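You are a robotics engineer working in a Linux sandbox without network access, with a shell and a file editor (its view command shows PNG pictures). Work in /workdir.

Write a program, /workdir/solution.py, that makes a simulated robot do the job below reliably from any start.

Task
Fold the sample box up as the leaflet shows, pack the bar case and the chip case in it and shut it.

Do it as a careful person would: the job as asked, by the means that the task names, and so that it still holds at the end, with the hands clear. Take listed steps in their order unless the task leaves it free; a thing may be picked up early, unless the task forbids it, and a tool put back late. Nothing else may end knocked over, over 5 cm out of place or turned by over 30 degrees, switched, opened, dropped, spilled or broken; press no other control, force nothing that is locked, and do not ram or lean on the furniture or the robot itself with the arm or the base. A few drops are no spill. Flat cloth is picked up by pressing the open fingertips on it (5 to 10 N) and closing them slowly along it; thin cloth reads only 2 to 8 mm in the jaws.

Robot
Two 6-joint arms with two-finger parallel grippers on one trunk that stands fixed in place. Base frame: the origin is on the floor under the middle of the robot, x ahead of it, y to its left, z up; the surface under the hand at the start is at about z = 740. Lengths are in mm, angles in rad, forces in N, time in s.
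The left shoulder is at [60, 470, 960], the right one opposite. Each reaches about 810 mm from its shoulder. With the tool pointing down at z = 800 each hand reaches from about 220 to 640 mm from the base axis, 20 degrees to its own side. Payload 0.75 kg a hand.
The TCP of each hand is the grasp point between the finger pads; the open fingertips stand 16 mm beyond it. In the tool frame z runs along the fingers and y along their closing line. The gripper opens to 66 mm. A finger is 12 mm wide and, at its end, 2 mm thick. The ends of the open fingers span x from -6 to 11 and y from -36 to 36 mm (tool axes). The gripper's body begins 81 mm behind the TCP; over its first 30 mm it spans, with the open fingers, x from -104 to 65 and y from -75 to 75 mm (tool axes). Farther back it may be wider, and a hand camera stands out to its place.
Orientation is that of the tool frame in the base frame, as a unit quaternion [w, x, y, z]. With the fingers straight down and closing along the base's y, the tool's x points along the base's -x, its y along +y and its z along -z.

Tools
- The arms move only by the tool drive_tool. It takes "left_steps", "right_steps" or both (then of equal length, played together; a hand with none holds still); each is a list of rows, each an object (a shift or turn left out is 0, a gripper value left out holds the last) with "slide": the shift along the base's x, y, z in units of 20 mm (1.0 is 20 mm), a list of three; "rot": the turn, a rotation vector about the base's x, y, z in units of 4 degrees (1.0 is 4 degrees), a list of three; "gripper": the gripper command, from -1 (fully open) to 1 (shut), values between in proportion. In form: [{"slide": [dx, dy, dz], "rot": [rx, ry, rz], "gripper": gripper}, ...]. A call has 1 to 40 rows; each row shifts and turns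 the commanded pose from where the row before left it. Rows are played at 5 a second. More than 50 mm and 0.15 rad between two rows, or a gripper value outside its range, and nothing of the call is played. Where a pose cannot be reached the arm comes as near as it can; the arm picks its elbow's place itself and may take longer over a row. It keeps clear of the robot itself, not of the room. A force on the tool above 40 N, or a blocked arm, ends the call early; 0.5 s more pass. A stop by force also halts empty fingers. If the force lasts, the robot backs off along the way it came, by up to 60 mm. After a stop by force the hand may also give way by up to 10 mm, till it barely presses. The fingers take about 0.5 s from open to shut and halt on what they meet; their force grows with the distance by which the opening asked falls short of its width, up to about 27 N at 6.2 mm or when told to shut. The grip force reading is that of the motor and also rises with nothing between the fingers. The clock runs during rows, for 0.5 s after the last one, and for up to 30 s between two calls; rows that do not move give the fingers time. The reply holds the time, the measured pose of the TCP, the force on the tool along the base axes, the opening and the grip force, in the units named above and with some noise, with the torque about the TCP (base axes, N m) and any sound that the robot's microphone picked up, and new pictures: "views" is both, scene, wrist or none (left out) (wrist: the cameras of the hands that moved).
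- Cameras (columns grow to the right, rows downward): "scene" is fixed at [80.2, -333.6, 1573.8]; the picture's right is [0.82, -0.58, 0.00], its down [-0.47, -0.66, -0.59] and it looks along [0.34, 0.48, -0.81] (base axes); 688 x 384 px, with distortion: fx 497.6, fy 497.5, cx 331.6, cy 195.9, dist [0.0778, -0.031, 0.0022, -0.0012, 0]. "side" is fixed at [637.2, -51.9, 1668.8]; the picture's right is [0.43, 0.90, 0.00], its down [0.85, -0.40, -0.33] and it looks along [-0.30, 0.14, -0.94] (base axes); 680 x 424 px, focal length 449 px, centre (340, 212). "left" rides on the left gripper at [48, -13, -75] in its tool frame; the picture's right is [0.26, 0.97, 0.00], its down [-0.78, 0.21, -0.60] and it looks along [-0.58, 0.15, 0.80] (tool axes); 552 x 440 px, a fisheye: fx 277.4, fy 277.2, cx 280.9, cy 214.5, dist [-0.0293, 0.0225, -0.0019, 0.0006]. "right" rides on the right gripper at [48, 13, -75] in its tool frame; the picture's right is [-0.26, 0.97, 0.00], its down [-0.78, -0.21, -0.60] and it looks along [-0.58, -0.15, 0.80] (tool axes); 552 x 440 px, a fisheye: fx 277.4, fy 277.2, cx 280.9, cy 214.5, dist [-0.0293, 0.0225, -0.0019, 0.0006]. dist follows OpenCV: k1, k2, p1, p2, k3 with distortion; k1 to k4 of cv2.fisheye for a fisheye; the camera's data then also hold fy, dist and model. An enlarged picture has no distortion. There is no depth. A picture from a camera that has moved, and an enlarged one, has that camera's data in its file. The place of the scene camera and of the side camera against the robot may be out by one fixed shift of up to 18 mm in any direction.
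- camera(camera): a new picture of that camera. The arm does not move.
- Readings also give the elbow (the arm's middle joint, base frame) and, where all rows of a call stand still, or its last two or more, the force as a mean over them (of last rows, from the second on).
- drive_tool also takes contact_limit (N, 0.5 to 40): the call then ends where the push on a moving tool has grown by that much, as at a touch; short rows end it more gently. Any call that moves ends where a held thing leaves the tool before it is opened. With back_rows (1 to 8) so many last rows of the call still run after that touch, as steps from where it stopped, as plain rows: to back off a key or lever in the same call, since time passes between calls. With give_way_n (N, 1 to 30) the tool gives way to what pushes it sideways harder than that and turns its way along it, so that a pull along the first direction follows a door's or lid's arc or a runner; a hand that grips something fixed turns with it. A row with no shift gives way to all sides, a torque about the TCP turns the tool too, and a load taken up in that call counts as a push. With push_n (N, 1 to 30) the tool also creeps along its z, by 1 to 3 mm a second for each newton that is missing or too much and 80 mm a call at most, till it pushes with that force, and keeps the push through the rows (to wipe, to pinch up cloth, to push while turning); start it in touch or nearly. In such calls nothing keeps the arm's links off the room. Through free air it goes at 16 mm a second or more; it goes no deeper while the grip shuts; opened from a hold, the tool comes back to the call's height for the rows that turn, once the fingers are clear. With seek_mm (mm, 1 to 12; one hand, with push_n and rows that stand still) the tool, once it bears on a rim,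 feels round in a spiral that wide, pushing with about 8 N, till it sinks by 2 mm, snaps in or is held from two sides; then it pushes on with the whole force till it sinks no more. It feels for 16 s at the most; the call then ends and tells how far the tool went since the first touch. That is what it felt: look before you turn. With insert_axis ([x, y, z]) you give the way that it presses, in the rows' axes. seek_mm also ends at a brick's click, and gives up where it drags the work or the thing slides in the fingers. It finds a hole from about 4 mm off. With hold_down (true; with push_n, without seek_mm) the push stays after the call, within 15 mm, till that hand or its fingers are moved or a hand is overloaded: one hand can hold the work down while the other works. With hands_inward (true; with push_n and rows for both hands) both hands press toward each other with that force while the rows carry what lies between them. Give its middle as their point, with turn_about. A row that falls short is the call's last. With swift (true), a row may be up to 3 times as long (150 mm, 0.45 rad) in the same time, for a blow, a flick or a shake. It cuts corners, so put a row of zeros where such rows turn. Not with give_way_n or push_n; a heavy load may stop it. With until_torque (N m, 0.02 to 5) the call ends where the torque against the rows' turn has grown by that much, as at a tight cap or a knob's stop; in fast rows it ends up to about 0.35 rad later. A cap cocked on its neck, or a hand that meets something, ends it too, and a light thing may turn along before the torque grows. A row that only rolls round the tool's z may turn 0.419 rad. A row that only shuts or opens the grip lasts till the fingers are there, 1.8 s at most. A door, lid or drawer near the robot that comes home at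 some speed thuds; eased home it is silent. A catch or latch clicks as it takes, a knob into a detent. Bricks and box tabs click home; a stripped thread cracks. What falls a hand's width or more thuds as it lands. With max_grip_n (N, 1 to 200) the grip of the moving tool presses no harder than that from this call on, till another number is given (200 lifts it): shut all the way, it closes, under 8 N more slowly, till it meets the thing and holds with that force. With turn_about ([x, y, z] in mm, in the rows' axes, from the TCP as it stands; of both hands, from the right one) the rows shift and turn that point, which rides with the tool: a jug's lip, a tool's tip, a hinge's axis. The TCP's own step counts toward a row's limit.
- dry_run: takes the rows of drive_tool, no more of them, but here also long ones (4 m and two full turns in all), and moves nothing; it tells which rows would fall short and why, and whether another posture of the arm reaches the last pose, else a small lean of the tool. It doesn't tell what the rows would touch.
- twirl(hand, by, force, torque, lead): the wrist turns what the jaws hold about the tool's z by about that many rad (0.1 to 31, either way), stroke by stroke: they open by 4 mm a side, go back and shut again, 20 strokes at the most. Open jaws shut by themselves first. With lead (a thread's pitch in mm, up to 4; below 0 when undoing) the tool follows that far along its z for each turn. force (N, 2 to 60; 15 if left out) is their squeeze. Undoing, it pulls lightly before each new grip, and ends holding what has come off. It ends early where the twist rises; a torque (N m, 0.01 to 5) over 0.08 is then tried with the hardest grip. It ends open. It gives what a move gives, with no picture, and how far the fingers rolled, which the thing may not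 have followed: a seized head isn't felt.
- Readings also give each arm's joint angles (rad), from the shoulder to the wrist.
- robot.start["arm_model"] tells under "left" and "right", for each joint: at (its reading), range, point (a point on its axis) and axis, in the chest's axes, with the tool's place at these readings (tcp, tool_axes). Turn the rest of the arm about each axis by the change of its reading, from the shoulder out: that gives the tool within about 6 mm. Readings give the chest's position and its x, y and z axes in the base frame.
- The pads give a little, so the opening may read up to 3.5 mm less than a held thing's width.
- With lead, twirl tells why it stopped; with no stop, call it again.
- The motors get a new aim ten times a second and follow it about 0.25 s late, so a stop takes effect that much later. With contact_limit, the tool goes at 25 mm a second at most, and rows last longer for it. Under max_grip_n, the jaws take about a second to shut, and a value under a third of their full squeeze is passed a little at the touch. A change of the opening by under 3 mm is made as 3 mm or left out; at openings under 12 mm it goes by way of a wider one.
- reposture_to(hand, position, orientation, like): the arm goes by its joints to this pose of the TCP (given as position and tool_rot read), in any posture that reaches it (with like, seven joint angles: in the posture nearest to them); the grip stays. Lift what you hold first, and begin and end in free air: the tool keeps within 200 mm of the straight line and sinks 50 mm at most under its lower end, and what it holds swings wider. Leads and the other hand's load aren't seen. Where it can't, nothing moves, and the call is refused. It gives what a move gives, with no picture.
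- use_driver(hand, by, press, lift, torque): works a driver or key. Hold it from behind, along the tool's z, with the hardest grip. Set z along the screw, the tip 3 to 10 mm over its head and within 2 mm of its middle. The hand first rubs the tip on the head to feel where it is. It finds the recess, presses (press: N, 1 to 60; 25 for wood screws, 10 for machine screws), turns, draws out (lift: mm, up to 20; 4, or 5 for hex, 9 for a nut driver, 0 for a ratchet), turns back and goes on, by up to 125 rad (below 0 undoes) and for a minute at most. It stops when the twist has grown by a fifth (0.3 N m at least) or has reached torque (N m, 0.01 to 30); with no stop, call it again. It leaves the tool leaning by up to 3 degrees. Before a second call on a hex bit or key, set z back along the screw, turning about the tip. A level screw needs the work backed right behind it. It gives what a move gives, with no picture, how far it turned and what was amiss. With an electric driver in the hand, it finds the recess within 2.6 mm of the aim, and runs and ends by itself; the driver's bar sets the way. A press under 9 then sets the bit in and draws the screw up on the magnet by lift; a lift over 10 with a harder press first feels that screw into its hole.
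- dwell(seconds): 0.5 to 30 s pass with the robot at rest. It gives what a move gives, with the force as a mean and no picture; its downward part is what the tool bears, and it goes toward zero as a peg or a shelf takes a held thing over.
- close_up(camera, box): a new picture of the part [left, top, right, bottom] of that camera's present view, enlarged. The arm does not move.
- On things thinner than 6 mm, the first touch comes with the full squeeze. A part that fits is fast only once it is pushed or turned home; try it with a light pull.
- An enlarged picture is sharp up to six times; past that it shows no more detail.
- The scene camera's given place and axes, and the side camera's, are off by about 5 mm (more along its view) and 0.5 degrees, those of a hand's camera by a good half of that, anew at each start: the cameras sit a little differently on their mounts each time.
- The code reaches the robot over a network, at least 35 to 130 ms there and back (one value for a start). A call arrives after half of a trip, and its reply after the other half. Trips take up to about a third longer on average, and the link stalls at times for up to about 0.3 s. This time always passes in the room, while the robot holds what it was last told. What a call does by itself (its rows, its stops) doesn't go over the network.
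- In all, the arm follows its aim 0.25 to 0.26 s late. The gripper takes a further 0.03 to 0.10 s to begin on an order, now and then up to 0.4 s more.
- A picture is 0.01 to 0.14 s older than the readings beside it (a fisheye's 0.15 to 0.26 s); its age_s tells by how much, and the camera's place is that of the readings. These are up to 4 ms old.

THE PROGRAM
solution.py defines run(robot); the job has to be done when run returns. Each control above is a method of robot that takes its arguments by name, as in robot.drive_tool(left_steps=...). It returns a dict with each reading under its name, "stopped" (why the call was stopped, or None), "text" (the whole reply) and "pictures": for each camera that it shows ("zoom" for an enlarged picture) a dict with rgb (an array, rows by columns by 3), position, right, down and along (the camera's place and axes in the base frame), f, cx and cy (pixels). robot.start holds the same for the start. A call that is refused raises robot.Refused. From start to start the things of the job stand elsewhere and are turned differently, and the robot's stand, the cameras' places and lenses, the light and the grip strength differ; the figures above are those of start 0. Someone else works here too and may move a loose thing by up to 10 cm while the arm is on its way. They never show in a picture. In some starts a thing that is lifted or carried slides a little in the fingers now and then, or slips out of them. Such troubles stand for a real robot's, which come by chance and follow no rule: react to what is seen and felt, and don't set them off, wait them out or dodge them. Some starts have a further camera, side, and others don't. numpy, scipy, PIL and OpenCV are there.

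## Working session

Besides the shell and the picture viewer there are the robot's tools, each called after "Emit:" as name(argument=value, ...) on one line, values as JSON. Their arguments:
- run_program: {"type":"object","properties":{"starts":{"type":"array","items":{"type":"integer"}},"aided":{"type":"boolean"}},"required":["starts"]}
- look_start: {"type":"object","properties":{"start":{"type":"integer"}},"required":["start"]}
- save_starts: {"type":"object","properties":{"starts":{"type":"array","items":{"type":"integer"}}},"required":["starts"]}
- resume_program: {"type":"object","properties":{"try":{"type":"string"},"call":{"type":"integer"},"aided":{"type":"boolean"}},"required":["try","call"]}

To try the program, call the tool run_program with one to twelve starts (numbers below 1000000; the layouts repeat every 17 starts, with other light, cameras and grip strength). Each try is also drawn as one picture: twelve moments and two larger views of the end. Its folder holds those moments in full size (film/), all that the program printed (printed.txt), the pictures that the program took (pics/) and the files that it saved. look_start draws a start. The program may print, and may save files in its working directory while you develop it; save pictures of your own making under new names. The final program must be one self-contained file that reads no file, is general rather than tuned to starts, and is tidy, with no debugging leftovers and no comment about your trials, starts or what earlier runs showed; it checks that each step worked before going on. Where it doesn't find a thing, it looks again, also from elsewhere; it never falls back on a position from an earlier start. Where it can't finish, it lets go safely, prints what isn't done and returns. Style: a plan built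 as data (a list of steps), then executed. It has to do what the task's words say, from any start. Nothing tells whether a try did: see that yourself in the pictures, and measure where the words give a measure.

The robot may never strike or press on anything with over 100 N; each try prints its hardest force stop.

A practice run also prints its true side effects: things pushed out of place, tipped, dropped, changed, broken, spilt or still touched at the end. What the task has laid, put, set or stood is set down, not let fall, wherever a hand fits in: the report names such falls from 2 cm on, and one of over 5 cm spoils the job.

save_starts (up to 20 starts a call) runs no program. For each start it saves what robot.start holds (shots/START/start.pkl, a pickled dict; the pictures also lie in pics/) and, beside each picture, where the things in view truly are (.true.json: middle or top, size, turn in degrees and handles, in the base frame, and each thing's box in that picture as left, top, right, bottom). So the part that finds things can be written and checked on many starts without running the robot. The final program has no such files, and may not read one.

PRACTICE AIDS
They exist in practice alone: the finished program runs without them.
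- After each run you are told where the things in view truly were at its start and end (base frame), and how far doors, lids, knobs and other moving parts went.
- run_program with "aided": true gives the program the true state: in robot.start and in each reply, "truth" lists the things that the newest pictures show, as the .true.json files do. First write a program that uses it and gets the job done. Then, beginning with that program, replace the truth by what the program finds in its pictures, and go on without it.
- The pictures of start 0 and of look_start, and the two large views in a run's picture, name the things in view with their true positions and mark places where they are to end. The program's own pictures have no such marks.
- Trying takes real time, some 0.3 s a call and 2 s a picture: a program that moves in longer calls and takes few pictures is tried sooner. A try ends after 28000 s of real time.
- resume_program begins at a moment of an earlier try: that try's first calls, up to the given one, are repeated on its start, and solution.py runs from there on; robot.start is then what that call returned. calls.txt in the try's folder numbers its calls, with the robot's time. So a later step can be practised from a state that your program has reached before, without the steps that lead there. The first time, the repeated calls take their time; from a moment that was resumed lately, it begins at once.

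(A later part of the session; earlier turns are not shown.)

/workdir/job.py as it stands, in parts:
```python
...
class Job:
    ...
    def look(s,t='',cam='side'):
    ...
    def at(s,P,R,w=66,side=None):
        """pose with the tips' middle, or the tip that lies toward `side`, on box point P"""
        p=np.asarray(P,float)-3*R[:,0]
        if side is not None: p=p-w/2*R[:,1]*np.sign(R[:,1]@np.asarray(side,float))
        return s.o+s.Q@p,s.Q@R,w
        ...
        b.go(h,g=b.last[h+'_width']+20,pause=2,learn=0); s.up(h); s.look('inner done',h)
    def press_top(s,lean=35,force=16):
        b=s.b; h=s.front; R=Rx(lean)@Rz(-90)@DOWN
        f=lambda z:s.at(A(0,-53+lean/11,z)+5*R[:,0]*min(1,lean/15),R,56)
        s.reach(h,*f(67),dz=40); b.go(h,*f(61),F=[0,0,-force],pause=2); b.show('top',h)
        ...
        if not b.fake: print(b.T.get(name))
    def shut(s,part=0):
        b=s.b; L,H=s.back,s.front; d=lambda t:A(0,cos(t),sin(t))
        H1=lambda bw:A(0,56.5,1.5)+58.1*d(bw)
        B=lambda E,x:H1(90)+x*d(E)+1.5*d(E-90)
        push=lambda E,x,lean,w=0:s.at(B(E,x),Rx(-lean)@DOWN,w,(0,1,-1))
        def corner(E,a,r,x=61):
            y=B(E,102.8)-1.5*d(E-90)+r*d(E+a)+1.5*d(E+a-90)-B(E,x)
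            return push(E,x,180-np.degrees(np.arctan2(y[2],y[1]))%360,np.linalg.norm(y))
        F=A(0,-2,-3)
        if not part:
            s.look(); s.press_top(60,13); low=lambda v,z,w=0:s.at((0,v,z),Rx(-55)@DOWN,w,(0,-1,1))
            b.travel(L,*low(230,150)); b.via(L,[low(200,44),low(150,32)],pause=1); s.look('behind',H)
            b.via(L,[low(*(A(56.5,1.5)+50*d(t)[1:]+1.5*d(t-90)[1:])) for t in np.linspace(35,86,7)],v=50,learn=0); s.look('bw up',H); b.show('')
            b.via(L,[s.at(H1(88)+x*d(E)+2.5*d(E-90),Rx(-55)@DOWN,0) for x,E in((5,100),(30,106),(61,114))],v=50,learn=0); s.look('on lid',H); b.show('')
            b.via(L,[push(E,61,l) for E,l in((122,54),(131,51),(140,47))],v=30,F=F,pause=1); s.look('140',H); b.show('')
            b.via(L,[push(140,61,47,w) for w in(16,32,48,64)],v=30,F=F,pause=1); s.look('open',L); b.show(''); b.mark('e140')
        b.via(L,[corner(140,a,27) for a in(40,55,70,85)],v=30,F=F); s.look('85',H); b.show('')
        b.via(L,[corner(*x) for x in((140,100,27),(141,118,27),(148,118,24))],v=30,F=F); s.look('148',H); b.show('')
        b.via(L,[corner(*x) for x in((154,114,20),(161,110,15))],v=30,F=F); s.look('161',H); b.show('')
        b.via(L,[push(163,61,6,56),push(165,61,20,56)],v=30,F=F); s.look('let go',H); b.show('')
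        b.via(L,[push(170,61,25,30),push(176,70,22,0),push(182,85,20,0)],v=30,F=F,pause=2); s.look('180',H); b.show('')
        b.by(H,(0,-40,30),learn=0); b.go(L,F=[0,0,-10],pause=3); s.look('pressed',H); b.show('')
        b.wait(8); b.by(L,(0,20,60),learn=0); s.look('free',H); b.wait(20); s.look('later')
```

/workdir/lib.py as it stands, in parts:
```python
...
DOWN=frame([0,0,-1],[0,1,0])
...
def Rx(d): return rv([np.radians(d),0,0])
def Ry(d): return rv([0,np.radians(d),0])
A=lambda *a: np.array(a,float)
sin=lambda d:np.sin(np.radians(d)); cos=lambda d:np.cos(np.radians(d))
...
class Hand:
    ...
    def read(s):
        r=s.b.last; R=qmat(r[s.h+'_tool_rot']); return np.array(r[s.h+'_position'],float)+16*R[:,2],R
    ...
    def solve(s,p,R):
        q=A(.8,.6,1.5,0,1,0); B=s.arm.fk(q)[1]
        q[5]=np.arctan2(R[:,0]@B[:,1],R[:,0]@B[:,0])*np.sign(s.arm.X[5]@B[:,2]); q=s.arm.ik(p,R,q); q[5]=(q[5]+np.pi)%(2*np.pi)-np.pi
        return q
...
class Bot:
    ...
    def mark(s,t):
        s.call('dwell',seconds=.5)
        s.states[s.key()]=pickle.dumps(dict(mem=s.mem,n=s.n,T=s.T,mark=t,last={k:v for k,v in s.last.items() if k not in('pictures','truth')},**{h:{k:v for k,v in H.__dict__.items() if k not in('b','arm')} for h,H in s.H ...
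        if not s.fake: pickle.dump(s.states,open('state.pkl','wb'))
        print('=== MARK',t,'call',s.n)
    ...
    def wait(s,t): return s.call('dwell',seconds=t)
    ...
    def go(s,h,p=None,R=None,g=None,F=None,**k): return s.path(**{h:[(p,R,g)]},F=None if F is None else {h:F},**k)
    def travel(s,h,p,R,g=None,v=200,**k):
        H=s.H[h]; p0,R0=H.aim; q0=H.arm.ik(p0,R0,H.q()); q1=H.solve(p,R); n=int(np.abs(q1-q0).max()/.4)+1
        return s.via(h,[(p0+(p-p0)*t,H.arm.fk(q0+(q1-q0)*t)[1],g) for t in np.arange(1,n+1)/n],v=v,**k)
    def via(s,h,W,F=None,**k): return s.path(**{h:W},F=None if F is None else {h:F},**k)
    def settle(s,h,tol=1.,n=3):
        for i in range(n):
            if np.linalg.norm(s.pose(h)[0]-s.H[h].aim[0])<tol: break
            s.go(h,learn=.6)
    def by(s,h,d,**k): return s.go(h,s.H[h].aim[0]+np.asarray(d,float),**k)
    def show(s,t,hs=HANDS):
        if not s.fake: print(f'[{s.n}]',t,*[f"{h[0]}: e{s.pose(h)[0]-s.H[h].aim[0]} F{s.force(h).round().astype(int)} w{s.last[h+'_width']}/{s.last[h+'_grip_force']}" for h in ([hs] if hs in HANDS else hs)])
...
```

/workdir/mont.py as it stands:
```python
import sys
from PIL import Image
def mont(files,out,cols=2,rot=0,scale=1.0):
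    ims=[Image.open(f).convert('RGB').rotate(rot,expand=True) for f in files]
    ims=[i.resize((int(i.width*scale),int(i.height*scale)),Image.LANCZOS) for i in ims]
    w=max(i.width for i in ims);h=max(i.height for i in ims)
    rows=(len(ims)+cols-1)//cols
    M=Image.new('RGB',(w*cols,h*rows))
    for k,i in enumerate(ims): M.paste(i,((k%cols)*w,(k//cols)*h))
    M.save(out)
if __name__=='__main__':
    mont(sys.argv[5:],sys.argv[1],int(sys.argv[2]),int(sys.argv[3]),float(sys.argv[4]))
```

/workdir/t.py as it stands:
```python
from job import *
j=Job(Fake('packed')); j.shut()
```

```bash
cd /workdir; python3 - <<'E'
s=open('job.py').read()
s=s.replace("def corner(E,a,r,x=61)","def corner(E,a,r,x=53)").replace("(30,106),(61,114)","(30,106),(53,114)").replace("push(E,61,l) for E,l in((122,54),(131,51),(140,47))","push(E,53,l) for E,l in((122,54),(131,51),(139,47))").replace("push(140,61,47,w) for w in(16,32,48,64)","push(139,53,47,w) for w in(16,32,48,65)")
s=s.replace("[corner(140,a,27) for a in(40,55,70,85)]","[corner(139,a,r) for a,r in((35,16),(55,19),(70,22),(85,23))]")
s=s.replace("((140,100,27),(141,118,27),(148,118,24))","((139,100,23),(140,120,23),(148,122,21))").replace("((154,114,20),(161,110,15))","((154,118,17),(160,112,12))")
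s=s.replace("[push(163,61,6,56),push(165,61,20,56)]","[push(162,53,12,56),push(165,53,24,56)]").replace("push(170,61,25,30)","push(170,55,25,30)")
open('job.py','w').write(s)
E
python3 t.py
```

```text
resumed from /workdir/runs/047_start13/state.pkl 352
=== MARK e140 call 362
CLEAR [365] hands 11 slab 153 table 163
```

Emit:
resume_program(try="runs/047_start13", call=352, aided=true)

```text
start 13: the program ran to its end; ended at 693 s after 28 calls; force stops 1, the hardest at 44 N; side effects: sample box roll is still touched; sample box lid is still touched; sample box flap is still touched; picture: runs/048_start13/film.png
truly, at the start (base frame, mm): sample box middle [324.0, 120.0, 741.0], turned -2.0 degrees; bar case middle [367.0, -175.0, 748.0], turned -153.0 degrees; sample box inside top [324.0, 122.0, 743.0], turned -2.0 degrees; chip case middle [540.0, -120.0, 748.0], turned -175.0 degrees; sample box inner wall middle [320.0, -30.0, 741.0], turned to -0.0 degrees (shut 90.0, open 0.0); sample box wall top middle [321.0, 2.0, 741.0], turned to -0.0 degrees (shut 90.0, open 0.0); sample box front wall middle [322.0, 35.0, 741.0], turned to -0.0 degrees (shut 90.0, open 0.0); sample box left side middle [224.0, 123.0, 741.0], turned to -0.0 degrees (shut 90.0, open 0.0); sample box left front ear middle [221.0, 41.0, 741.0], turned to -0.0 degrees (shut 90.0, open 0.0); sample box right front ear middle [422.0, 35.0, 741.0], turned to -0.0 degrees (shut 90.0, open 0.0); sample box left back ear middle [226.0, 206.0, 741.0], turned to 0.0 degrees (shut 90.0, open 0.0); sample box back wall middle [327.0, 206.0, 741.0], turned to -0.0 degrees (shut 90.0, open 0.0); sample box right side middle [425.0, 117.0, 741.0], turned to -0.0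 degrees (shut 90.0, open 0.0); sample box right back ear middle [427.0, 200.0, 741.0], turned to 0.0 degrees (shut 90.0, open 0.0); sample box left lid wing middle [243.0, 292.0, 741.0], turned to 0.0 degrees (shut 90.0, open 0.0); sample box lid middle [330.0, 286.0, 741.0], turned to -0.0 degrees (shut 90.0, open 0.0)
truly, at the end (base frame, mm): sample box middle [382.0, -10.0, 741.0], turned -6.0 degrees; bar case middle [379.0, -9.0, 767.0], turned 174.0 degrees; chip case middle [381.0, -6.0, 751.0], turned 83.0 degrees; sample box wall top middle [376.0, -63.0, 799.0], turned to 95.1 degrees (shut 90.0, open 0.0); sample box lid flap middle [378.0, -50.0, 841.0], turned to 77.2 degrees (shut 90.0, open 0.0); sample box front wall middle [376.0, -67.0, 771.0], turned to 89.5 degrees (shut 90.0, open 0.0); sample box inner wall middle [377.0, -60.0, 770.0], turned to 84.2 degrees (shut 90.0, open 0.0); sample box lid middle [384.0, 10.0, 828.0], turned to 62.0 degrees (shut 90.0, open 0.0); sample box right lid wing middle [449.0, -10.0, 813.0], turned to 91.2 degrees (shut 90.0, open 0.0); sample box left lid wing middle [317.0, 3.0, 813.0], turned to 93.7 degrees (shut 90.0, open 0.0); sample box right side middle [453.0, -17.0, 771.0], turned to 89.9 degrees (shut 90.0, open 0.0); sample box left side middle [311.0, -3.0, 771.0], turned to 89.9 degrees (shut 90.0, open 0.0); sample box back wall middle [388.0, 49.0, 770.0], turned to 83.7 degrees (shut 90.0, open 0.0); leaflet middle [699.0, 185.0, 873.0], turned -84.0 degrees
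truly, parts that move: sample box inner wall turns from 90 (shut) to 0 (open) degrees: -0 at the start, -0 to 96.1 on the way, 84.2 at the end; sample box wall top turns from 90 (shut) to 0 (open) degrees: -0 at the start, -0 to 95.1 on the way, 95.1 at the end; sample box front wall turns from 90 (shut) to 0 (open) degrees: -0 at the start, -0 to 89.9 on the way, 89.5 at the end; sample box left side turns from 90 (shut) to 0 (open) degrees: -0 at the start, -0 to 89.9 on the way, 89.9 at the end; sample box left front ear turns from 90 (shut) to 0 (open) degrees: -0 at the start, -0 to -0 on the way, -0 at the end; sample box right front ear turns from 90 (shut) to 0 (open) degrees: -0 at the start, -0 to -0 on the way, -0 at the end; sample box left back ear turns from 90 (shut) to 0 (open) degrees: 0 at the start, 0 to 90.6 on the way, 89.2 at the end; sample box back wall turns from 90 (shut) to 0 (open) degrees: -0 at the start, -0 to 90.4 on the way, 83.7 at the end
resumed from /workdir/runs/047_start13/state.pkl 352
      [374.0, -5.0, 741.0] -4.0 0 lid=6
[357] top r: e[-0.1 -0.8 -1.1] F[-2  1 15] w57.0/0.0
     behind [375.0, -5.0, 741.0] -4.0 0 
     bw up [375.0, -6.0, 741.0] -5.0 0 bw=84 lid=9
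[362]  l: e[ 3.1  0.7 -0.2] F[-6  7  4] w0.0/25.8 r: e[ 0.4 -1.2 -1.3] F[-3  1 16] w57.2/0.4
     on lid [375.0, -6.0, 742.0] -5.0 0 bw=90 lid=20
[364]  l: e[ 3.3 -0.7  1. ] F[-2  2 -5] w0.0/25.8 r: e[ 0.4 -1.2 -1.3] F[-2  1 16] w57.2/0.3
     140 [375.0, -6.0, 741.0] -5.0 0 lid=48
[366]  l: e[ 1.9 -0.8  0.9] F[-5  7  3] w0.0/25.5 r: e[ 0.4 -1.2 -1.3] F[-3  0 15] w57.2/1.1
     open [375.0, -6.0, 741.0] -5.0 0 lid=53
[368]  l: e[ 0.6  0.1 -5.8] F[-4  6 -1] w65.6/0.4 r: e[ 0.4 -1.2 -1.3] F[-3  0 16] w57.2/0.5
=== MARK e140 call 369
     85 [375.0, -6.0, 741.0] -5.0 0 lf=62
[371]  l: e[-2.3 -3.2  3.4] F[-8 11  1] w58.3/0.2 r: e[ 0.4 -1.3 -1.3] F[-3  0 16] w57.2/1.0
     148 [375.0, -6.0, 741.0] -5.0 0 bw=84 lid=62 lf=75
[373]  l: e[-2.  -6.4 11.4] F[-10  15   5] w46.2/2.6 r: e[ 0.4 -1.5 -1.4] F[-2 -1 15] w57.2/0.3
CLEAR [374] hands 10 slab 153 table 163
     161 [376.0, -6.0, 741.0] -5.0 0 lid=60 lf=76
[375]  l: e[-1.  -3.1 21.3] F[-13  23  18] w50.2/5.7 r: e[ 0.8 -1.9 -1.5] F[-4 -2 16] w57.2/0.4
     let go [376.0, -6.0, 741.0] -5.0 0 bw=90 lid=53 lf=84
[377]  l: e[-1.7 -4.5 28. ] F[-2  5 17] w56.8/2.0 r: e[ 0.9 -2.  -1.6] F[-3 -3 17] w57.2/0.4
STOP stopped in row 7 (left hand): the force on the tool passed its limit at 44 N (the readings are from after the 
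     stop [382.0, -10.0, 741.0] -6.0 0 bw=84 lid=62 lf=77
```

```bash
cd /workdir; P=runs/048_start13/pics; ls $P/*.png; python3 mont.py a.png 3 0 0.9 $(ls $P/*.png | tail -9 | head -6)
```

```text
runs/048_start13/pics/402_side.png
runs/048_start13/pics/410_right.png
runs/048_start13/pics/412_right.png
runs/048_start13/pics/414_right.png
runs/048_start13/pics/416_right.png
runs/048_start13/pics/418_left.png
runs/048_start13/pics/421_right.png
runs/048_start13/pics/423_right.png
runs/048_start13/pics/425_right.png
runs/048_start13/pics/427_right.png
runs/048_start13/pics/429_side.png
runs/048_start13/pics/430_left.png
```

View /workdir/a.png

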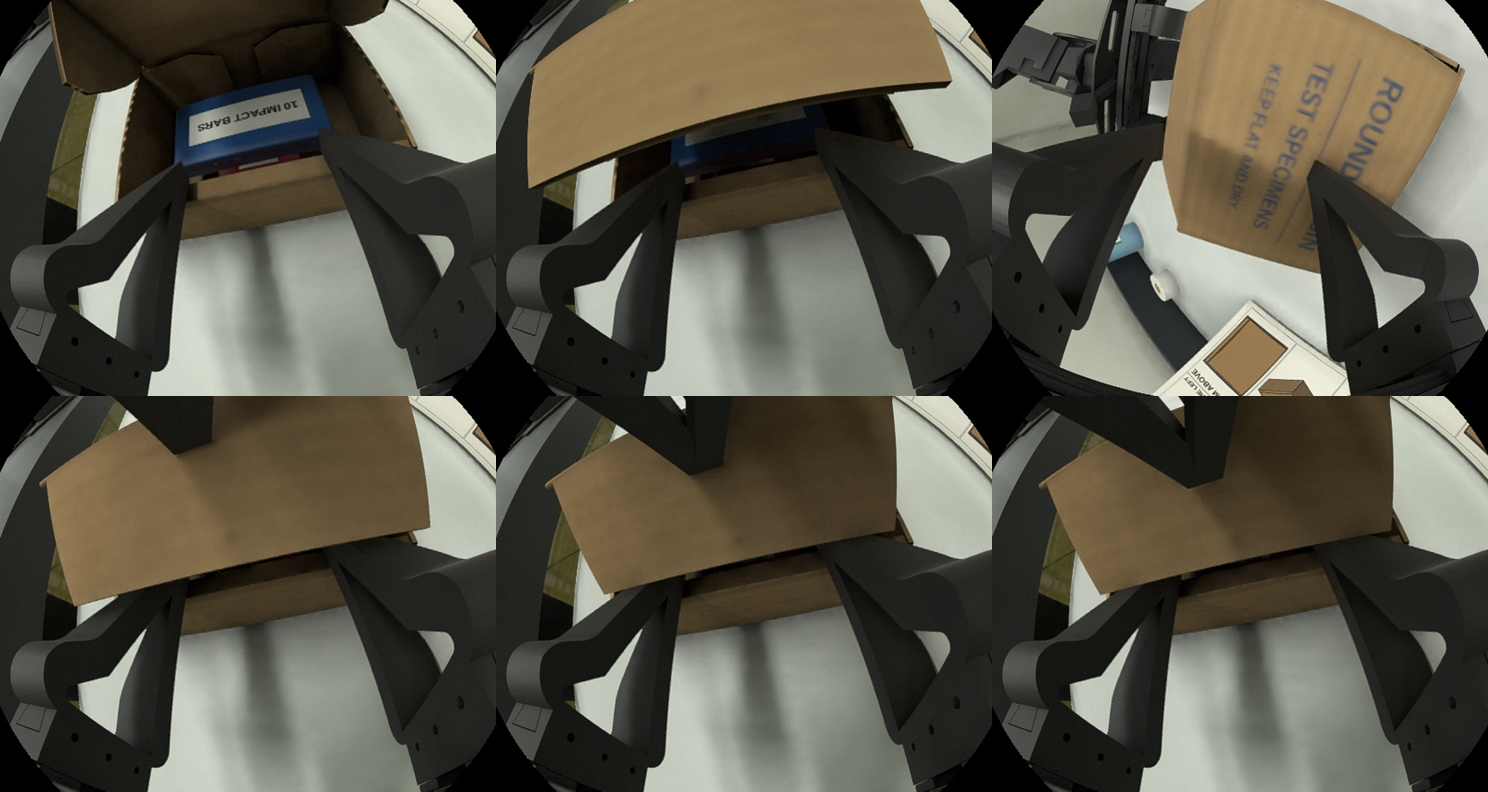

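```bash
cd /workdir; python3 - <<'E'
s=open('job.py').read()
i=s.index('    def shut(s')
s=s[:i]+'''    def shut(s,part=0):
        b=s.b; L,H=s.back,s.front; d=lambda t:A(0,cos(t),sin(t))
        H1=lambda bw:A(0,56.5,1.5)+58.1*d(bw)
        B=lambda E,x:H1(90)+x*d(E)+1.5*d(E-90)
        push=lambda E,x,lean,w=0,tilt=0:s.at(B(E,x),Rx(-lean)@Ry(-tilt)@DOWN,w,(0,1,-1))
        def corner(E,a,r,x=67):
            y=B(E,102.8)-1.5*d(E-90)+r*d(E+a)+1.5*d(E+a-90)-B(E,x)
            return push(E,x,180-np.degrees(np.arctan2(y[2],y[1]))%360,min(66,np.linalg.norm(y)),10)
        F=A(0,-2,-3)
        if not part:
            s.look(); s.press_top(62,14); low=lambda v,z,w=0:s.at((0,v,z),Rx(-55)@DOWN,w,(0,-1,1))
            b.travel(L,*low(230,150)); b.via(L,[low(200,44),low(150,32)],pause=1); s.look('behind',H)
            b.via(L,[low(*(A(56.5,1.5)+50*d(t)[1:]+1.5*d(t-90)[1:])) for t in np.linspace(35,86,7)],v=50,learn=0); s.look('bw up',H); b.show('')
            b.via(L,[s.at(H1(88)+x*d(E)+2.5*d(E-90),Rx(-55)@DOWN,0) for x,E in((5,100),(30,106),(66,114))],v=50); s.look('on lid',H); b.show('')
            b.via(L,[push(E,67,l) for E,l in((122,54),(130,51))],v=30,pause=1); s.look('130',H); b.show('')
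            b.via(L,[push(131,67,48,w) for w in(16,32,48,66)]+[push(133,67,35,66,5),push(135,67,22,66,10)],v=40,pause=1); b.settle(L); s.look('open',H); b.show(''); b.mark('nest')
        b.via(L,[corner(137,a,r) for a,r in((55,37),(70,35),(85,31))],v=30,F=A(0,3,-1)); s.look('85',H); b.show('')
        b.via(L,[corner(*x) for x in((137,100,28),(138,120,25))],v=30,F=A(0,6,0)); s.look('120',H); b.show('')
        b.via(L,[corner(*x) for x in((148,120,22,63),(154,118,17,58),(160,112,12,54))],v=30,F=A(0,5,-3)); s.look('161',H); b.show('')
        b.via(L,[push(162,54,12,56,10),push(165,54,24,56,5)],v=30,F=F); s.look('let go',H); b.show('')
        b.via(L,[push(170,55,25,30),push(176,70,22,0),push(182,85,20,0)],v=30,F=F,pause=2); s.look('180',H); b.show('')
        b.by(H,(0,-40,30),learn=0); b.go(L,F=[0,0,-10],pause=3); s.look('pressed',H); b.show('')
        b.wait(8); b.by(L,(0,20,60),learn=0); s.look('free',H); b.wait(20); s.look('later')
'''
open('job.py','w').write(s)
E
python3 t.py
```

```text
resumed from /workdir/runs/047_start13/state.pkl 352
=== MARK nest call 362
CLEAR [365] hands 10 slab 135 table 151
```

Emit:
resume_program(try="runs/047_start13", call=352, aided=true)

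```text
start 13: the program ran to its end; ended at 733 s after 39 calls; force stops 0; side effects: sample box lid is still touched; picture: runs/049_start13/film.png
truly, at the start (base frame, mm): sample box middle [324.0, 120.0, 741.0], turned -2.0 degrees; bar case middle [367.0, -175.0, 748.0], turned -153.0 degrees; sample box inside top [324.0, 122.0, 743.0], turned -2.0 degrees; chip case middle [540.0, -120.0, 748.0], turned -175.0 degrees; sample box inner wall middle [320.0, -30.0, 741.0], turned to -0.0 degrees (shut 90.0, open 0.0); sample box wall top middle [321.0, 2.0, 741.0], turned to -0.0 degrees (shut 90.0, open 0.0); sample box front wall middle [322.0, 35.0, 741.0], turned to -0.0 degrees (shut 90.0, open 0.0); sample box left side middle [224.0, 123.0, 741.0], turned to -0.0 degrees (shut 90.0, open 0.0); sample box left front ear middle [221.0, 41.0, 741.0], turned to -0.0 degrees (shut 90.0, open 0.0); sample box right front ear middle [422.0, 35.0, 741.0], turned to -0.0 degrees (shut 90.0, open 0.0); sample box left back ear middle [226.0, 206.0, 741.0], turned to 0.0 degrees (shut 90.0, open 0.0); sample box back wall middle [327.0, 206.0, 741.0], turned to -0.0 degrees (shut 90.0, open 0.0); sample box right side middle [425.0, 117.0, 741.0], turned to -0.0 degrees (shut 90.0, open 0.0); sample box right back ear middle [427.0, 200.0, 741.0], turned to 0.0 degrees (shut 90.0, open 0.0); sample box left lid wing middle [243.0, 292.0, 741.0], turned to 0.0 degrees (shut 90.0, open 0.0); sample box lid middle [330.0, 286.0, 741.0], turned to -0.0 degrees (shut 90.0, open 0.0)
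truly, at the end (base frame, mm): sample box middle [370.0, -12.0, 741.0], turned -6.0 degrees; bar case middle [369.0, 6.0, 767.0], turned 173.0 degrees; sample box inside top [370.0, -10.0, 743.0], turned -6.0 degrees; chip case middle [369.0, -5.0, 751.0], turned 83.0 degrees; sample box lid flap middle [367.0, -38.0, 848.0], turned to 95.3 degrees (shut 90.0, open 0.0); sample box lid middle [372.0, 14.0, 833.0], turned to 56.6 degrees (shut 90.0, open 0.0); sample box wall top middle [364.0, -65.0, 799.0], turned to 94.8 degrees (shut 90.0, open 0.0); sample box right lid wing middle [437.0, -8.0, 820.0], turned to 90.7 degrees (shut 90.0, open 0.0); sample box front wall middle [364.0, -68.0, 771.0], turned to 89.6 degrees (shut 90.0, open 0.0); sample box inner wall middle [365.0, -61.0, 770.0], turned to 84.5 degrees (shut 90.0, open 0.0); sample box left lid wing middle [305.0, 6.0, 820.0], turned to 92.6 degrees (shut 90.0, open 0.0); sample box back wall middle [376.0, 49.0, 770.0], turned to 81.9 degrees (shut 90.0, open 0.0); sample box right side middle [441.0, -19.0, 771.0], turned to 90.2 degrees (shut 90.0, open 0.0); sample box left side middle [299.0, -4.0, 771.0], turned to 90.2 degrees (shut 90.0, open 0.0); leaflet middle [699.0, 185.0, 873.0], turned -84.0 degrees
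truly, parts that move: sample box inner wall turns from 90 (shut) to 0 (open) degrees: -0 at the start, -0 to 85 on the way, 84.5 at the end; sample box wall top turns from 90 (shut) to 0 (open) degrees: -0 at the start, -0 to 94.9 on the way, 94.8 at the end; sample box front wall turns from 90 (shut) to 0 (open) degrees: -0 at the start, -0 to 90.3 on the way, 89.6 at the end; sample box left side turns from 90 (shut) to 0 (open) degrees: -0 at the start, -0 to 90.2 on the way, 90.2 at the end; sample box left front ear turns from 90 (shut) to 0 (open) degrees: -0 at the start, -0 to 89.8 on the way, 89.8 at the end; sample box right front ear turns from 90 (shut) to 0 (open) degrees: -0 at the start, -0 to -0 on the way, -0 at the end; sample box left back ear turns from 90 (shut) to 0 (open) degrees: 0 at the start, 0 to 97.2 on the way, 89.2 at the end; sample box back wall turns from 90 (shut) to 0 (open) degrees: -0 at the start, -0 to 90.7 on the way, 81.9 at the end
resumed from /workdir/runs/047_start13/state.pkl 352
      [374.0, -5.0, 741.0] -4.0 0 lid=6
[357] top r: e[-0.2 -1.  -1.1] F[-6 -2 17] w56.8/0.0
     behind [375.0, -5.0, 741.0] -4.0 0 
     bw up [375.0, -6.0, 741.0] -5.0 0 bw=84 lid=10
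[362]  l: e[ 2.7  1.  -0.5] F[-6  7  4] w0.0/25.8 r: e[ 0.3 -0.8 -1.3] F[-3  0 19] w57.0/0.1
     on lid [376.0, -6.0, 741.0] -5.0 0 bw=90 lid=21
[364]  l: e[ 2.7 -0.9  1.1] F[-2  2 -5] w0.0/25.8 r: e[ 0.4 -0.7 -1.3] F[-3  0 19] w57.0/0.4
     130 [376.0, -6.0, 742.0] -5.0 0 lid=38
[366]  l: e[-0.2  0.2  0.8] F[-8  9  2] w0.0/25.0 r: e[ 0.5 -0.7 -1.2] F[-3  0 18] w57.0/0.4
     open [376.0, -6.0, 741.0] -5.0 0 lid=45
[371]  l: e[-0.9  0.  -0.2] F[ 6 -8  0] w65.8/0.0 r: e[ 0.6 -0.7 -1.2] F[-2  0 17] w57.0/0.4
=== MARK nest call 372
     85 [376.0, -6.0, 741.0] -5.0 0 bw=84 lid=58 lf=80
[374]  l: e[ 1.3  3.5 -1.3] F[-8 12 -1] w51.0/0.4 r: e[ 0.6 -0.7 -1.2] F[-3  0 18] w57.0/0.2
     120 [376.0, -6.0, 741.0] -5.0 0 bw=82 lf=117
[376]  l: e[1.7 4.8 2.2] F[-9 10  2] w34.5/1.2 r: e[ 0.6 -0.7 -1.2] F[-2  0 18] w57.0/0.3
CLEAR [377] hands 9 slab 136 table 151
     161 [376.0, -6.0, 741.0] -5.0 0 bw=85 lid=70 lf=105
[378]  l: e[1.1 4.5 4.8] F[  7 -16   5] w48.0/1.4 r: e[ 0.7 -0.7 -1.2] F[-2  1 17] w57.0/0.3
     let go [376.0, -6.0, 741.0] -5.0 0 bw=90 llw=93 lid=74 lf=115
[380]  l: e[1.6 1.4 0.7] F[ 6 -4  5] w56.5/2.3 r: e[ 0.8 -0.9 -1.3] F[-4 -1 18] w57.0/0.7
     180 [376.0, -6.0, 742.0] -5.0 1 lbe=97 lid=81 lf=153 rbe=97
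[382]  l: e[ 7.7  3.3 14.7] F[-10  22  17] w0.0/25.4 r: e[ 0.9 -1.6 -1.4] F[-5 -4 21] w57.0/0.1
     pressed [370.0, -13.0, 741.0] -6.0 0 bw=88 lbe=90 lid=97 lf=159 rbe=90
[385]  l: e[-2.4  1.  -3.2] F[ 3 -5  5] w0.0/26.1 r: e[ 1.4 -0.8  0.7] F[ 5  4 -5] w57.0/0.0
     free [370.0, -12.0, 741.0] -6.0 0 bw=82 lid=58 lf=95
     later [370.0, -12.0, 741.0] -6.0 0 lid=57
=== MARK shut call 391
```

```bash
cd /workdir; P=runs/049_start13/pics; python3 mont.py a.png 3 0 0.9 $(ls $P/*right.png | tail -8 | head -6)
```

```text
(no output)
```

View /workdir/a.png

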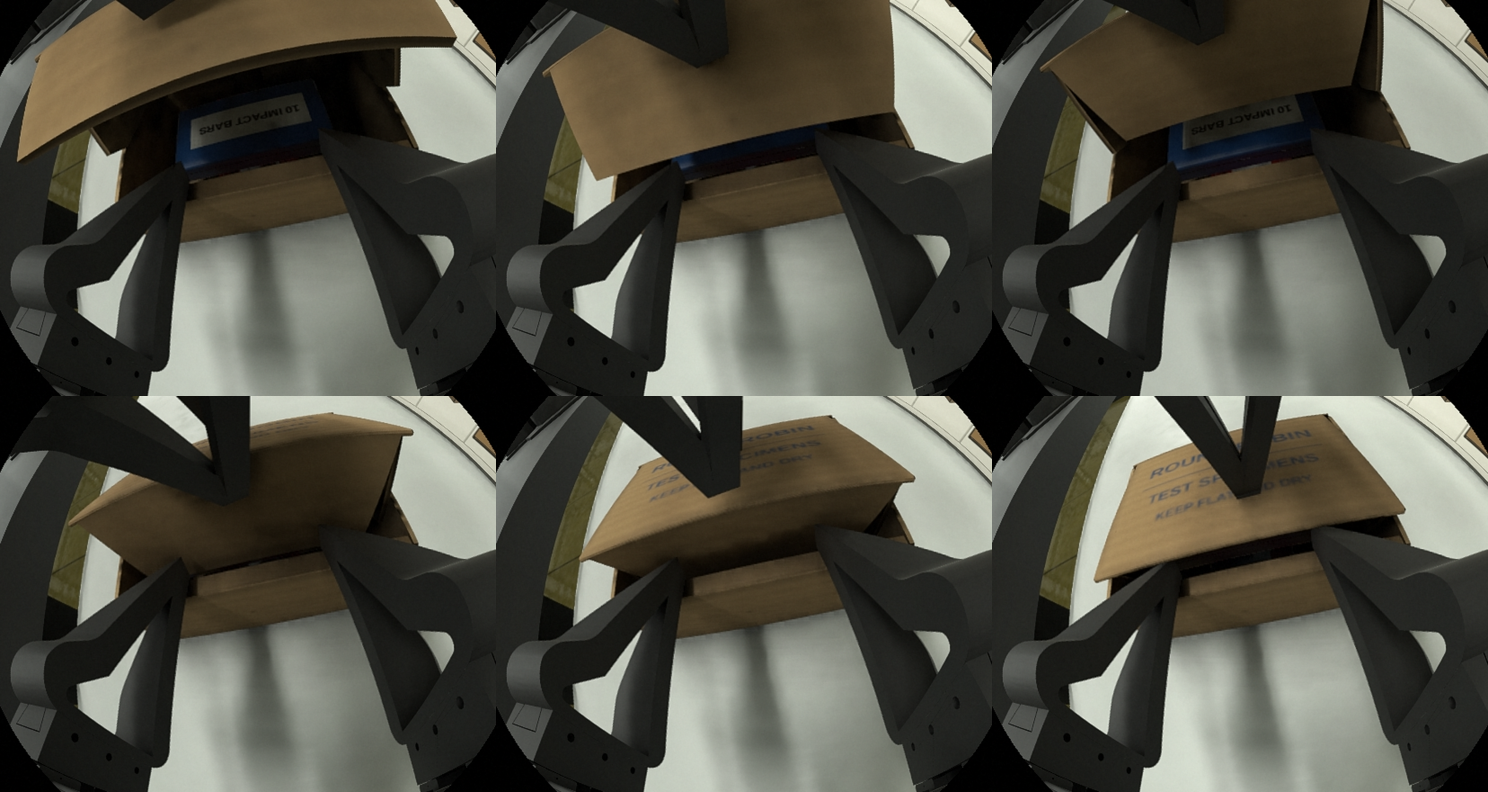

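```bash
cd /workdir; python3 - <<'E'
s=open('job.py').read()
i=s.index("        b.via(L,[corner(137,a,r)")
s=s[:i]+'''        b.via(L,[corner(137,a,r) for a,r in((55,37),(70,35),(85,31))],v=40,F=A(0,2,0))
        b.via(L,[corner(*x) for x in((137,100,28),(138,115,25),(148,115,22,63),(154,113,17,58),(161,108,12,54))],v=50,F=A(0,3,-1)); b.show('')
        b.by(H,(0,-50,15),learn=0)
        b.via(L,[push(163,54,12,56,10),push(166,54,24,56,5)],v=40,F=F); s.look('let go',H); b.show('')
        b.via(L,[push(170,55,25,30),push(176,70,22,0),push(182,85,20,0)],v=30,F=F,pause=2); s.look('180',H); b.show('')
        b.go(L,F=[0,0,-10],pause=3); s.look('pressed',H); b.show('')
        b.wait(8); b.by(L,(0,20,80),learn=0); s.look('free',H); b.wait(20); s.look('later',H)
'''
s=s.replace("def shut(s,part=0):\n        b=s.b;","def shut(s):\n        part=s.b.mem.get('part',0); b=s.b;").replace("b.mark('nest')","b.mem['part']=1; b.mark('nest')")
s=s.replace("part=s.b.mem.get('part',0)","part=s.b.mem.get('part',s.b.n>360)")
open('job.py','w').write(s)
E
python3 t.py
```

```text
resumed from /workdir/runs/047_start13/state.pkl 352
=== MARK nest call 362
CLEAR [364] hands 7 slab 134 table 150
```

Emit:
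resume_program(try="runs/049_start13", call=372, aided=true)

```text
start 13: the program ran to its end; ended at 731 s after 15 calls; force stops 0; side effects: sample box flap is still touched; picture: runs/050_start13/film.png
truly, at the start (base frame, mm): sample box middle [324.0, 120.0, 741.0], turned -2.0 degrees; bar case middle [367.0, -175.0, 748.0], turned -153.0 degrees; sample box inside top [324.0, 122.0, 743.0], turned -2.0 degrees; chip case middle [540.0, -120.0, 748.0], turned -175.0 degrees; sample box inner wall middle [320.0, -30.0, 741.0], turned to -0.0 degrees (shut 90.0, open 0.0); sample box wall top middle [321.0, 2.0, 741.0], turned to -0.0 degrees (shut 90.0, open 0.0); sample box front wall middle [322.0, 35.0, 741.0], turned to -0.0 degrees (shut 90.0, open 0.0); sample box left side middle [224.0, 123.0, 741.0], turned to -0.0 degrees (shut 90.0, open 0.0); sample box left front ear middle [221.0, 41.0, 741.0], turned to -0.0 degrees (shut 90.0, open 0.0); sample box right front ear middle [422.0, 35.0, 741.0], turned to -0.0 degrees (shut 90.0, open 0.0); sample box left back ear middle [226.0, 206.0, 741.0], turned to 0.0 degrees (shut 90.0, open 0.0); sample box back wall middle [327.0, 206.0, 741.0], turned to -0.0 degrees (shut 90.0, open 0.0); sample box right side middle [425.0, 117.0, 741.0], turned to -0.0 degrees (shut 90.0, open 0.0); sample box right back ear middle [427.0, 200.0, 741.0], turned to 0.0 degrees (shut 90.0, open 0.0); sample box left lid wing middle [243.0, 292.0, 741.0], turned to 0.0 degrees (shut 90.0, open 0.0); sample box lid middle [330.0, 286.0, 741.0], turned to -0.0 degrees (shut 90.0, open 0.0)
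truly, at the end (base frame, mm): sample box middle [378.0, -38.0, 741.0], turned -4.0 degrees; bar case middle [375.0, -38.0, 767.0], turned 176.0 degrees; chip case middle [377.0, -35.0, 751.0], turned 85.0 degrees; sample box lid flap middle [373.0, -103.0, 820.0], turned to 19.4 degrees (shut 90.0, open 0.0); sample box wall top middle [374.0, -92.0, 799.0], turned to 94.6 degrees (shut 90.0, open 0.0); sample box front wall middle [374.0, -95.0, 771.0], turned to 89.5 degrees (shut 90.0, open 0.0); sample box inner wall middle [374.0, -88.0, 770.0], turned to 84.7 degrees (shut 90.0, open 0.0); sample box lid middle [379.0, -29.0, 811.0], turned to 80.3 degrees (shut 90.0, open 0.0); sample box left lid wing middle [313.0, -31.0, 792.0], turned to 93.2 degrees (shut 90.0, open 0.0); sample box right lid wing middle [445.0, -41.0, 792.0], turned to 91.1 degrees (shut 90.0, open 0.0); sample box left side middle [307.0, -33.0, 771.0], turned to 89.8 degrees (shut 90.0, open 0.0); sample box right side middle [450.0, -44.0, 771.0], turned to 89.8 degrees (shut 90.0, open 0.0); sample box back wall middle [383.0, 20.0, 771.0], turned to 86.8 degrees (shut 90.0, open 0.0); sample box right back ear middle [424.0, 12.0, 771.0], turned to 89.5 degrees (shut 90.0, open 0.0); leaflet middle [699.0, 185.0, 873.0], turned -84.0 degrees
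truly, parts that move: sample box inner wall turns from 90 (shut) to 0 (open) degrees: -0 at the start, -0 to 85 on the way, 84.7 at the end; sample box wall top turns from 90 (shut) to 0 (open) degrees: -0 at the start, -0 to 95 on the way, 94.6 at the end; sample box front wall turns from 90 (shut) to 0 (open) degrees: -0 at the start, -0 to 90.3 on the way, 89.5 at the end; sample box left side turns from 90 (shut) to 0 (open) degrees: -0 at the start, -0 to 89.8 on the way, 89.8 at the end; sample box left front ear turns from 90 (shut) to 0 (open) degrees: -0 at the start, -0 to 90.5 on the way, 89.6 at the end; sample box right front ear turns from 90 (shut) to 0 (open) degrees: -0 at the start, -0 to -0 on the way, -0 at the end; sample box left back ear turns from 90 (shut) to 0 (open) degrees: 0 at the start, 0 to 90.6 on the way, 89.4 at the end; sample box back wall turns from 90 (shut) to 0 (open) degrees: -0 at the start, -0 to 90.5 on the way, 86.8 at the end
resumed from /workdir/runs/049_start13/state.pkl 372
CLEAR [374] hands 7 slab 135 table 150
[374]  l: e[ 1.6  2.9 18.1] F[ 0 -3 20] w49.5/3.6 r: e[ 0.6 -1.2 -1.8] F[-5 -4 19] w57.0/0.5
     let go [376.0, -9.0, 741.0] -6.0 0 lid=80 lf=56
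[377]  l: e[-2.8 -1.3 -3.5] F[  9 -11   0] w55.7/0.1 r: e[ 1.3 -1.   1.4] F[ 4  4 -6] w57.0/0.0
     180 [379.0, -39.0, 741.0] -5.0 0 lid=86 lf=23
[379]  l: e[ 2.5 -0.9  6.7] F[-9 15 10] w0.0/25.7 r: e[ 0.9 -1.3  1.7] F[ 4  4 -5] w57.0/0.0
     pressed [379.0, -39.0, 741.0] -5.0 0 bw=88 lid=90 lf=-4
[381]  l: e[2.7 1.1 4.6] F[-2  3  9] w0.0/25.1 r: e[ 0.8 -1.4  1.9] F[ 3  3 -5] w57.0/0.0
     free [378.0, -38.0, 741.0] -4.0 0 lid=82 lf=19
     later [378.0, -38.0, 741.0] -4.0 0 bw=87
=== MARK shut call 387
```

```bash
cd /workdir; python3 - <<'E'
s=open('job.py').read()
i=s.index('    def shut(s')
s=s[:i]+'''    def shut(s):
        part=s.b.mem.get('part',0); b=s.b; L,H=s.back,s.front; d=lambda t:A(0,cos(t),sin(t))
        H1=lambda bw:A(0,56.5,1.5)+58.1*d(bw)
        B=lambda E,x:H1(90)+x*d(E)+1.5*d(E-90)
        push=lambda E,x,lean,w=0,tilt=0:s.at(B(E,x),Rx(-lean)@Ry(-tilt)@DOWN,w,(0,1,-1))
        def corner(E,a,r,lean):
            y=B(E,102.8)-1.5*d(E-90)+r*d(E+a)+1.5*d(E+a-90)-B(E,0)
            x,w=np.linalg.solve(np.c_[d(E),d(180-lean)][1:],y[1:]); print((E,a,r,lean),round(x),round(w))
            return push(E,x,lean,min(66,w),10)
        F=A(0,-2,-3)
        if not part:
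            s.look(); s.press_top(62,14,-51); low=lambda v,z,w=0:s.at((0,v,z),Rx(-55)@DOWN,w,(0,-1,1))
            b.travel(L,*low(230,150)); b.via(L,[low(200,44),low(150,32)],pause=1)
            b.via(L,[low(*(A(56.5,1.5)+50*d(t)[1:]+1.5*d(t-90)[1:])) for t in np.linspace(35,86,7)],v=50,learn=0)
            b.via(L,[s.at(H1(88)+x*d(E)+2.5*d(E-90),Rx(-55)@DOWN,0) for x,E in((5,100),(30,106),(76,114))],v=50)
            b.via(L,[push(E,78,l) for E,l in((122,54),(128,51))],v=30,pause=1); s.look('128',H); b.show('')
            b.via(L,[push(129,78,48,w) for w in(16,32,48,64)]+[push(131,78,35,64,5),push(133,78,22,64,10)],v=40,pause=1); b.settle(L); s.look('open',H); b.show(''); b.mem['part']=1; b.mark('nest')
        b.via(L,[corner(*x) for x in((134,55,43,14),(135,70,43,9),(136,85,42,6))],v=40,F=A(0,2,0)); s.look('85',H); b.show('')
        b.via(L,[corner(*x) for x in((137,100,41,4),(139,113,38,3))],v=40,F=A(0,3,0)); s.look('113',H); b.show('')
        b.via(L,[corner(*x) for x in((148,114,28,3),(155,112,20,4),(161,108,13,6))],v=40,F=A(0,3,-2)); s.look('161',H); b.show('')
        b.by(H,(0,-50,15),learn=0)
        b.via(L,[push(163,52,12,58,10),push(166,52,24,58,5)],v=40,F=F); s.look('let go',H); b.show('')
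        b.via(L,[push(170,55,25,30),push(176,70,22,0),push(182,85,20,0)],v=30,F=F,pause=2); s.look('180',H); b.show('')
        b.go(L,F=[0,0,-10],pause=3); s.look('pressed',H); b.show('')
        b.wait(8); b.by(L,(0,20,80),learn=0); s.look('free',H); b.wait(20); s.look('later',H)
'''
s=s.replace("def press_top(s,lean=35,force=16):","def press_top(s,lean=35,force=16,v=None):").replace("A(0,-53+lean/11,z)","A(0,v or -53+lean/11,z)")
open('job.py','w').write(s)
E
python3 t.py
```

```text
resumed from /workdir/runs/047_start13/state.pkl 352
=== MARK nest call 362
(134, 55, 43, 14) 71 68
(135, 70, 43, 9) 62 70
(136, 85, 42, 6) 53 70
(137, 100, 41, 4) 45 67
(139, 113, 38, 3) 42 60
(148, 114, 28, 3) 43 57
(155, 112, 20, 4) 43 57
(161, 108, 13, 6) 38 64
```

Emit:
resume_program(try="runs/047_start13", call=352, aided=true)

```text
start 13: the program ran to its end; ended at 699 s after 29 calls; force stops 1, the hardest at 40 N; side effects: sample box lid is still touched; sample box flap is still touched; picture: runs/051_start13/film.png
truly, at the start (base frame, mm): sample box middle [324.0, 120.0, 741.0], turned -2.0 degrees; bar case middle [367.0, -175.0, 748.0], turned -153.0 degrees; sample box inside top [324.0, 122.0, 743.0], turned -2.0 degrees; chip case middle [540.0, -120.0, 748.0], turned -175.0 degrees; sample box inner wall middle [320.0, -30.0, 741.0], turned to -0.0 degrees (shut 90.0, open 0.0); sample box wall top middle [321.0, 2.0, 741.0], turned to -0.0 degrees (shut 90.0, open 0.0); sample box front wall middle [322.0, 35.0, 741.0], turned to -0.0 degrees (shut 90.0, open 0.0); sample box left side middle [224.0, 123.0, 741.0], turned to -0.0 degrees (shut 90.0, open 0.0); sample box left front ear middle [221.0, 41.0, 741.0], turned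 to -0.0 degrees (shut 90.0, open 0.0); sample box right front ear middle [422.0, 35.0, 741.0], turned to -0.0 degrees (shut 90.0, open 0.0); sample box left back ear middle [226.0, 206.0, 741.0], turned to 0.0 degrees (shut 90.0, open 0.0); sample box back wall middle [327.0, 206.0, 741.0], turned to -0.0 degrees (shut 90.0, open 0.0); sample box right side middle [425.0, 117.0, 741.0], turned to -0.0 degrees (shut 90.0, open 0.0); sample box right back ear middle [427.0, 200.0, 741.0], turned to 0.0 degrees (shut 90.0, open 0.0); sample box left lid wing middle [243.0, 292.0, 741.0], turned to 0.0 degrees (shut 90.0, open 0.0); sample box lid middle [330.0, 286.0, 741.0], turned to -0.0 degrees (shut 90.0, open 0.0)
truly, at the end (base frame, mm): sample box middle [384.0, -54.0, 741.0], turned -2.0 degrees; bar case middle [381.0, -54.0, 767.0], turned 178.0 degrees; sample box inside top [384.0, -52.0, 743.0], turned -2.0 degrees; chip case middle [382.0, -50.0, 751.0], turned 87.0 degrees; sample box lid middle [385.0, -34.0, 832.0], turned to 53.9 degrees (shut 90.0, open 0.0); sample box wall top middle [382.0, -108.0, 799.0], turned to 94.9 degrees (shut 90.0, open 0.0); sample box lid flap middle [383.0, -83.0, 842.0], turned to 107.5 degrees (shut 90.0, open 0.0); sample box front wall middle [382.0, -111.0, 771.0], turned to 89.5 degrees (shut 90.0, open 0.0); sample box inner wall middle [382.0, -104.0, 770.0], turned to 84.4 degrees (shut 90.0, open 0.0); sample box right lid wing middle [451.0, -52.0, 818.0], turned to 91.3 degrees (shut 90.0, open 0.0); sample box left lid wing middle [319.0, -46.0, 819.0], turned to 93.4 degrees (shut 90.0, open 0.0); sample box back wall middle [387.0, 4.0, 771.0], turned to 86.6 degrees (shut 90.0, open 0.0); sample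 box left side middle [313.0, -51.0, 771.0], turned to 89.8 degrees (shut 90.0, open 0.0); sample box left back ear middle [344.0, 0.0, 771.0], turned to 91.2 degrees (shut 90.0, open 0.0); sample box right side middle [456.0, -57.0, 771.0], turned to 89.8 degrees (shut 90.0, open 0.0); leaflet middle [699.0, 185.0, 873.0], turned -84.0 degrees
truly, parts that move: sample box inner wall turns from 90 (shut) to 0 (open) degrees: -0 at the start, -0 to 84.4 on the way, 84.4 at the end; sample box wall top turns from 90 (shut) to 0 (open) degrees: -0 at the start, -0 to 95 on the way, 94.9 at the end; sample box front wall turns from 90 (shut) to 0 (open) degrees: -0 at the start, -0 to 89.7 on the way, 89.5 at the end; sample box left side turns from 90 (shut) to 0 (open) degrees: -0 at the start, -0 to 89.8 on the way, 89.8 at the end; sample box left front ear turns from 90 (shut) to 0 (open) degrees: -0 at the start, -0 to 89.7 on the way, 89.7 at the end; sample box right front ear turns from 90 (shut) to 0 (open) degrees: -0 at the start, -0 to -0 on the way, -0 at the end; sample box left back ear turns from 90 (shut) to 0 (open) degrees: 0 at the start, 0 to 91.9 on the way, 91.2 at the end; sample box back wall turns from 90 (shut) to 0 (open) degrees: -0 at the start, -0 to 90.5 on the way, 86.6 at the end
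resumed from /workdir/runs/047_start13/state.pkl 352
      [374.0, -5.0, 741.0] -4.0 0 lid=6
[357] top r: e[ 3.7 -2.3  0.1] F[-1  2 16] w57.0/0.0
     128 [375.0, -10.0, 743.0] -5.0 1 bw=90 lid=32
[363]  l: e[-0.5  0.3  1.5] F[-6  8  2] w0.0/25.5 r: e[ 4.1 -2.9 -1.3] F[-1  0 18] w57.0/0.0
     open [375.0, -10.0, 742.0] -5.0 1 lid=42
[368]  l: e[-0.5  0.2 -0.5] F[  8 -11  -1] w63.8/0.1 r: e[ 4.1 -2.9 -1.3] F[ 0  1 16] w57.0/0.1
=== MARK nest call 369
(134, 55, 43, 14) 71 68
(135, 70, 43, 9) 62 70
(136, 85, 42, 6) 53 70
     85 [375.0, -10.0, 742.0] -5.0 0 bw=84 lid=55 lf=87
[371]  l: e[1.5 2.9 0.3] F[-8 12  1] w64.0/0.8 r: e[ 4.1 -2.8 -1.4] F[ 1  4 14] w57.0/0.1
(137, 100, 41, 4) 45 67
(139, 113, 38, 3) 42 60
     113 [375.0, -11.0, 742.0] -6.0 0 bw=82 lid=58 lf=104
[373]  l: e[1.2 2.7 4.9] F[ 0 -1  2] w60.5/1.7 r: e[ 4.1 -2.6 -1.4] F[ 1  4 16] w57.0/0.1
(148, 114, 28, 3) 43 57
(155, 112, 20, 4) 43 57
(161, 108, 13, 6) 38 64
     161 [375.0, -11.0, 741.0] -6.0 0 bw=86 lid=71 lf=101
[375]  l: e[1.1 3.5 4. ] F[  7 -13   4] w63.8/0.0 r: e[ 4.2 -2.6 -1.4] F[ 0  3 15] w57.0/0.2
     let go [375.0, -32.0, 741.0] -6.0 0 bw=90 lid=48 lf=112
[378]  l: e[ 2.5 -2.1 15.4] F[ 5 -4 11] w60.5/10.0 r: e[ 0.6 -0.8  1.7] F[ 4  3 -6] w57.0/0.2
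STOP stopped in row 8 (left hand): the force on the tool passed its limit at 40 N (the readings are from after the 
     stop [384.0, -54.0, 741.0] -2.0 0 bw=87 lid=54 lf=108
```

```bash
cd /workdir; python3 - <<'E'
s=open('job.py').read()
s=s.replace("        b.by(H,(0,-50,15),learn=0)\n","        b.by(H,(0,0,6),learn=0,pause=1); b.by(H,(0,-50,10),learn=0); s.look('left alone',H)\n").replace("; print((E,a,r,lean),round(x),round(w))","")
open('job.py','w').write(s)
E
python3 t.py
```

```text
resumed from /workdir/runs/047_start13/state.pkl 352
=== MARK nest call 362
```

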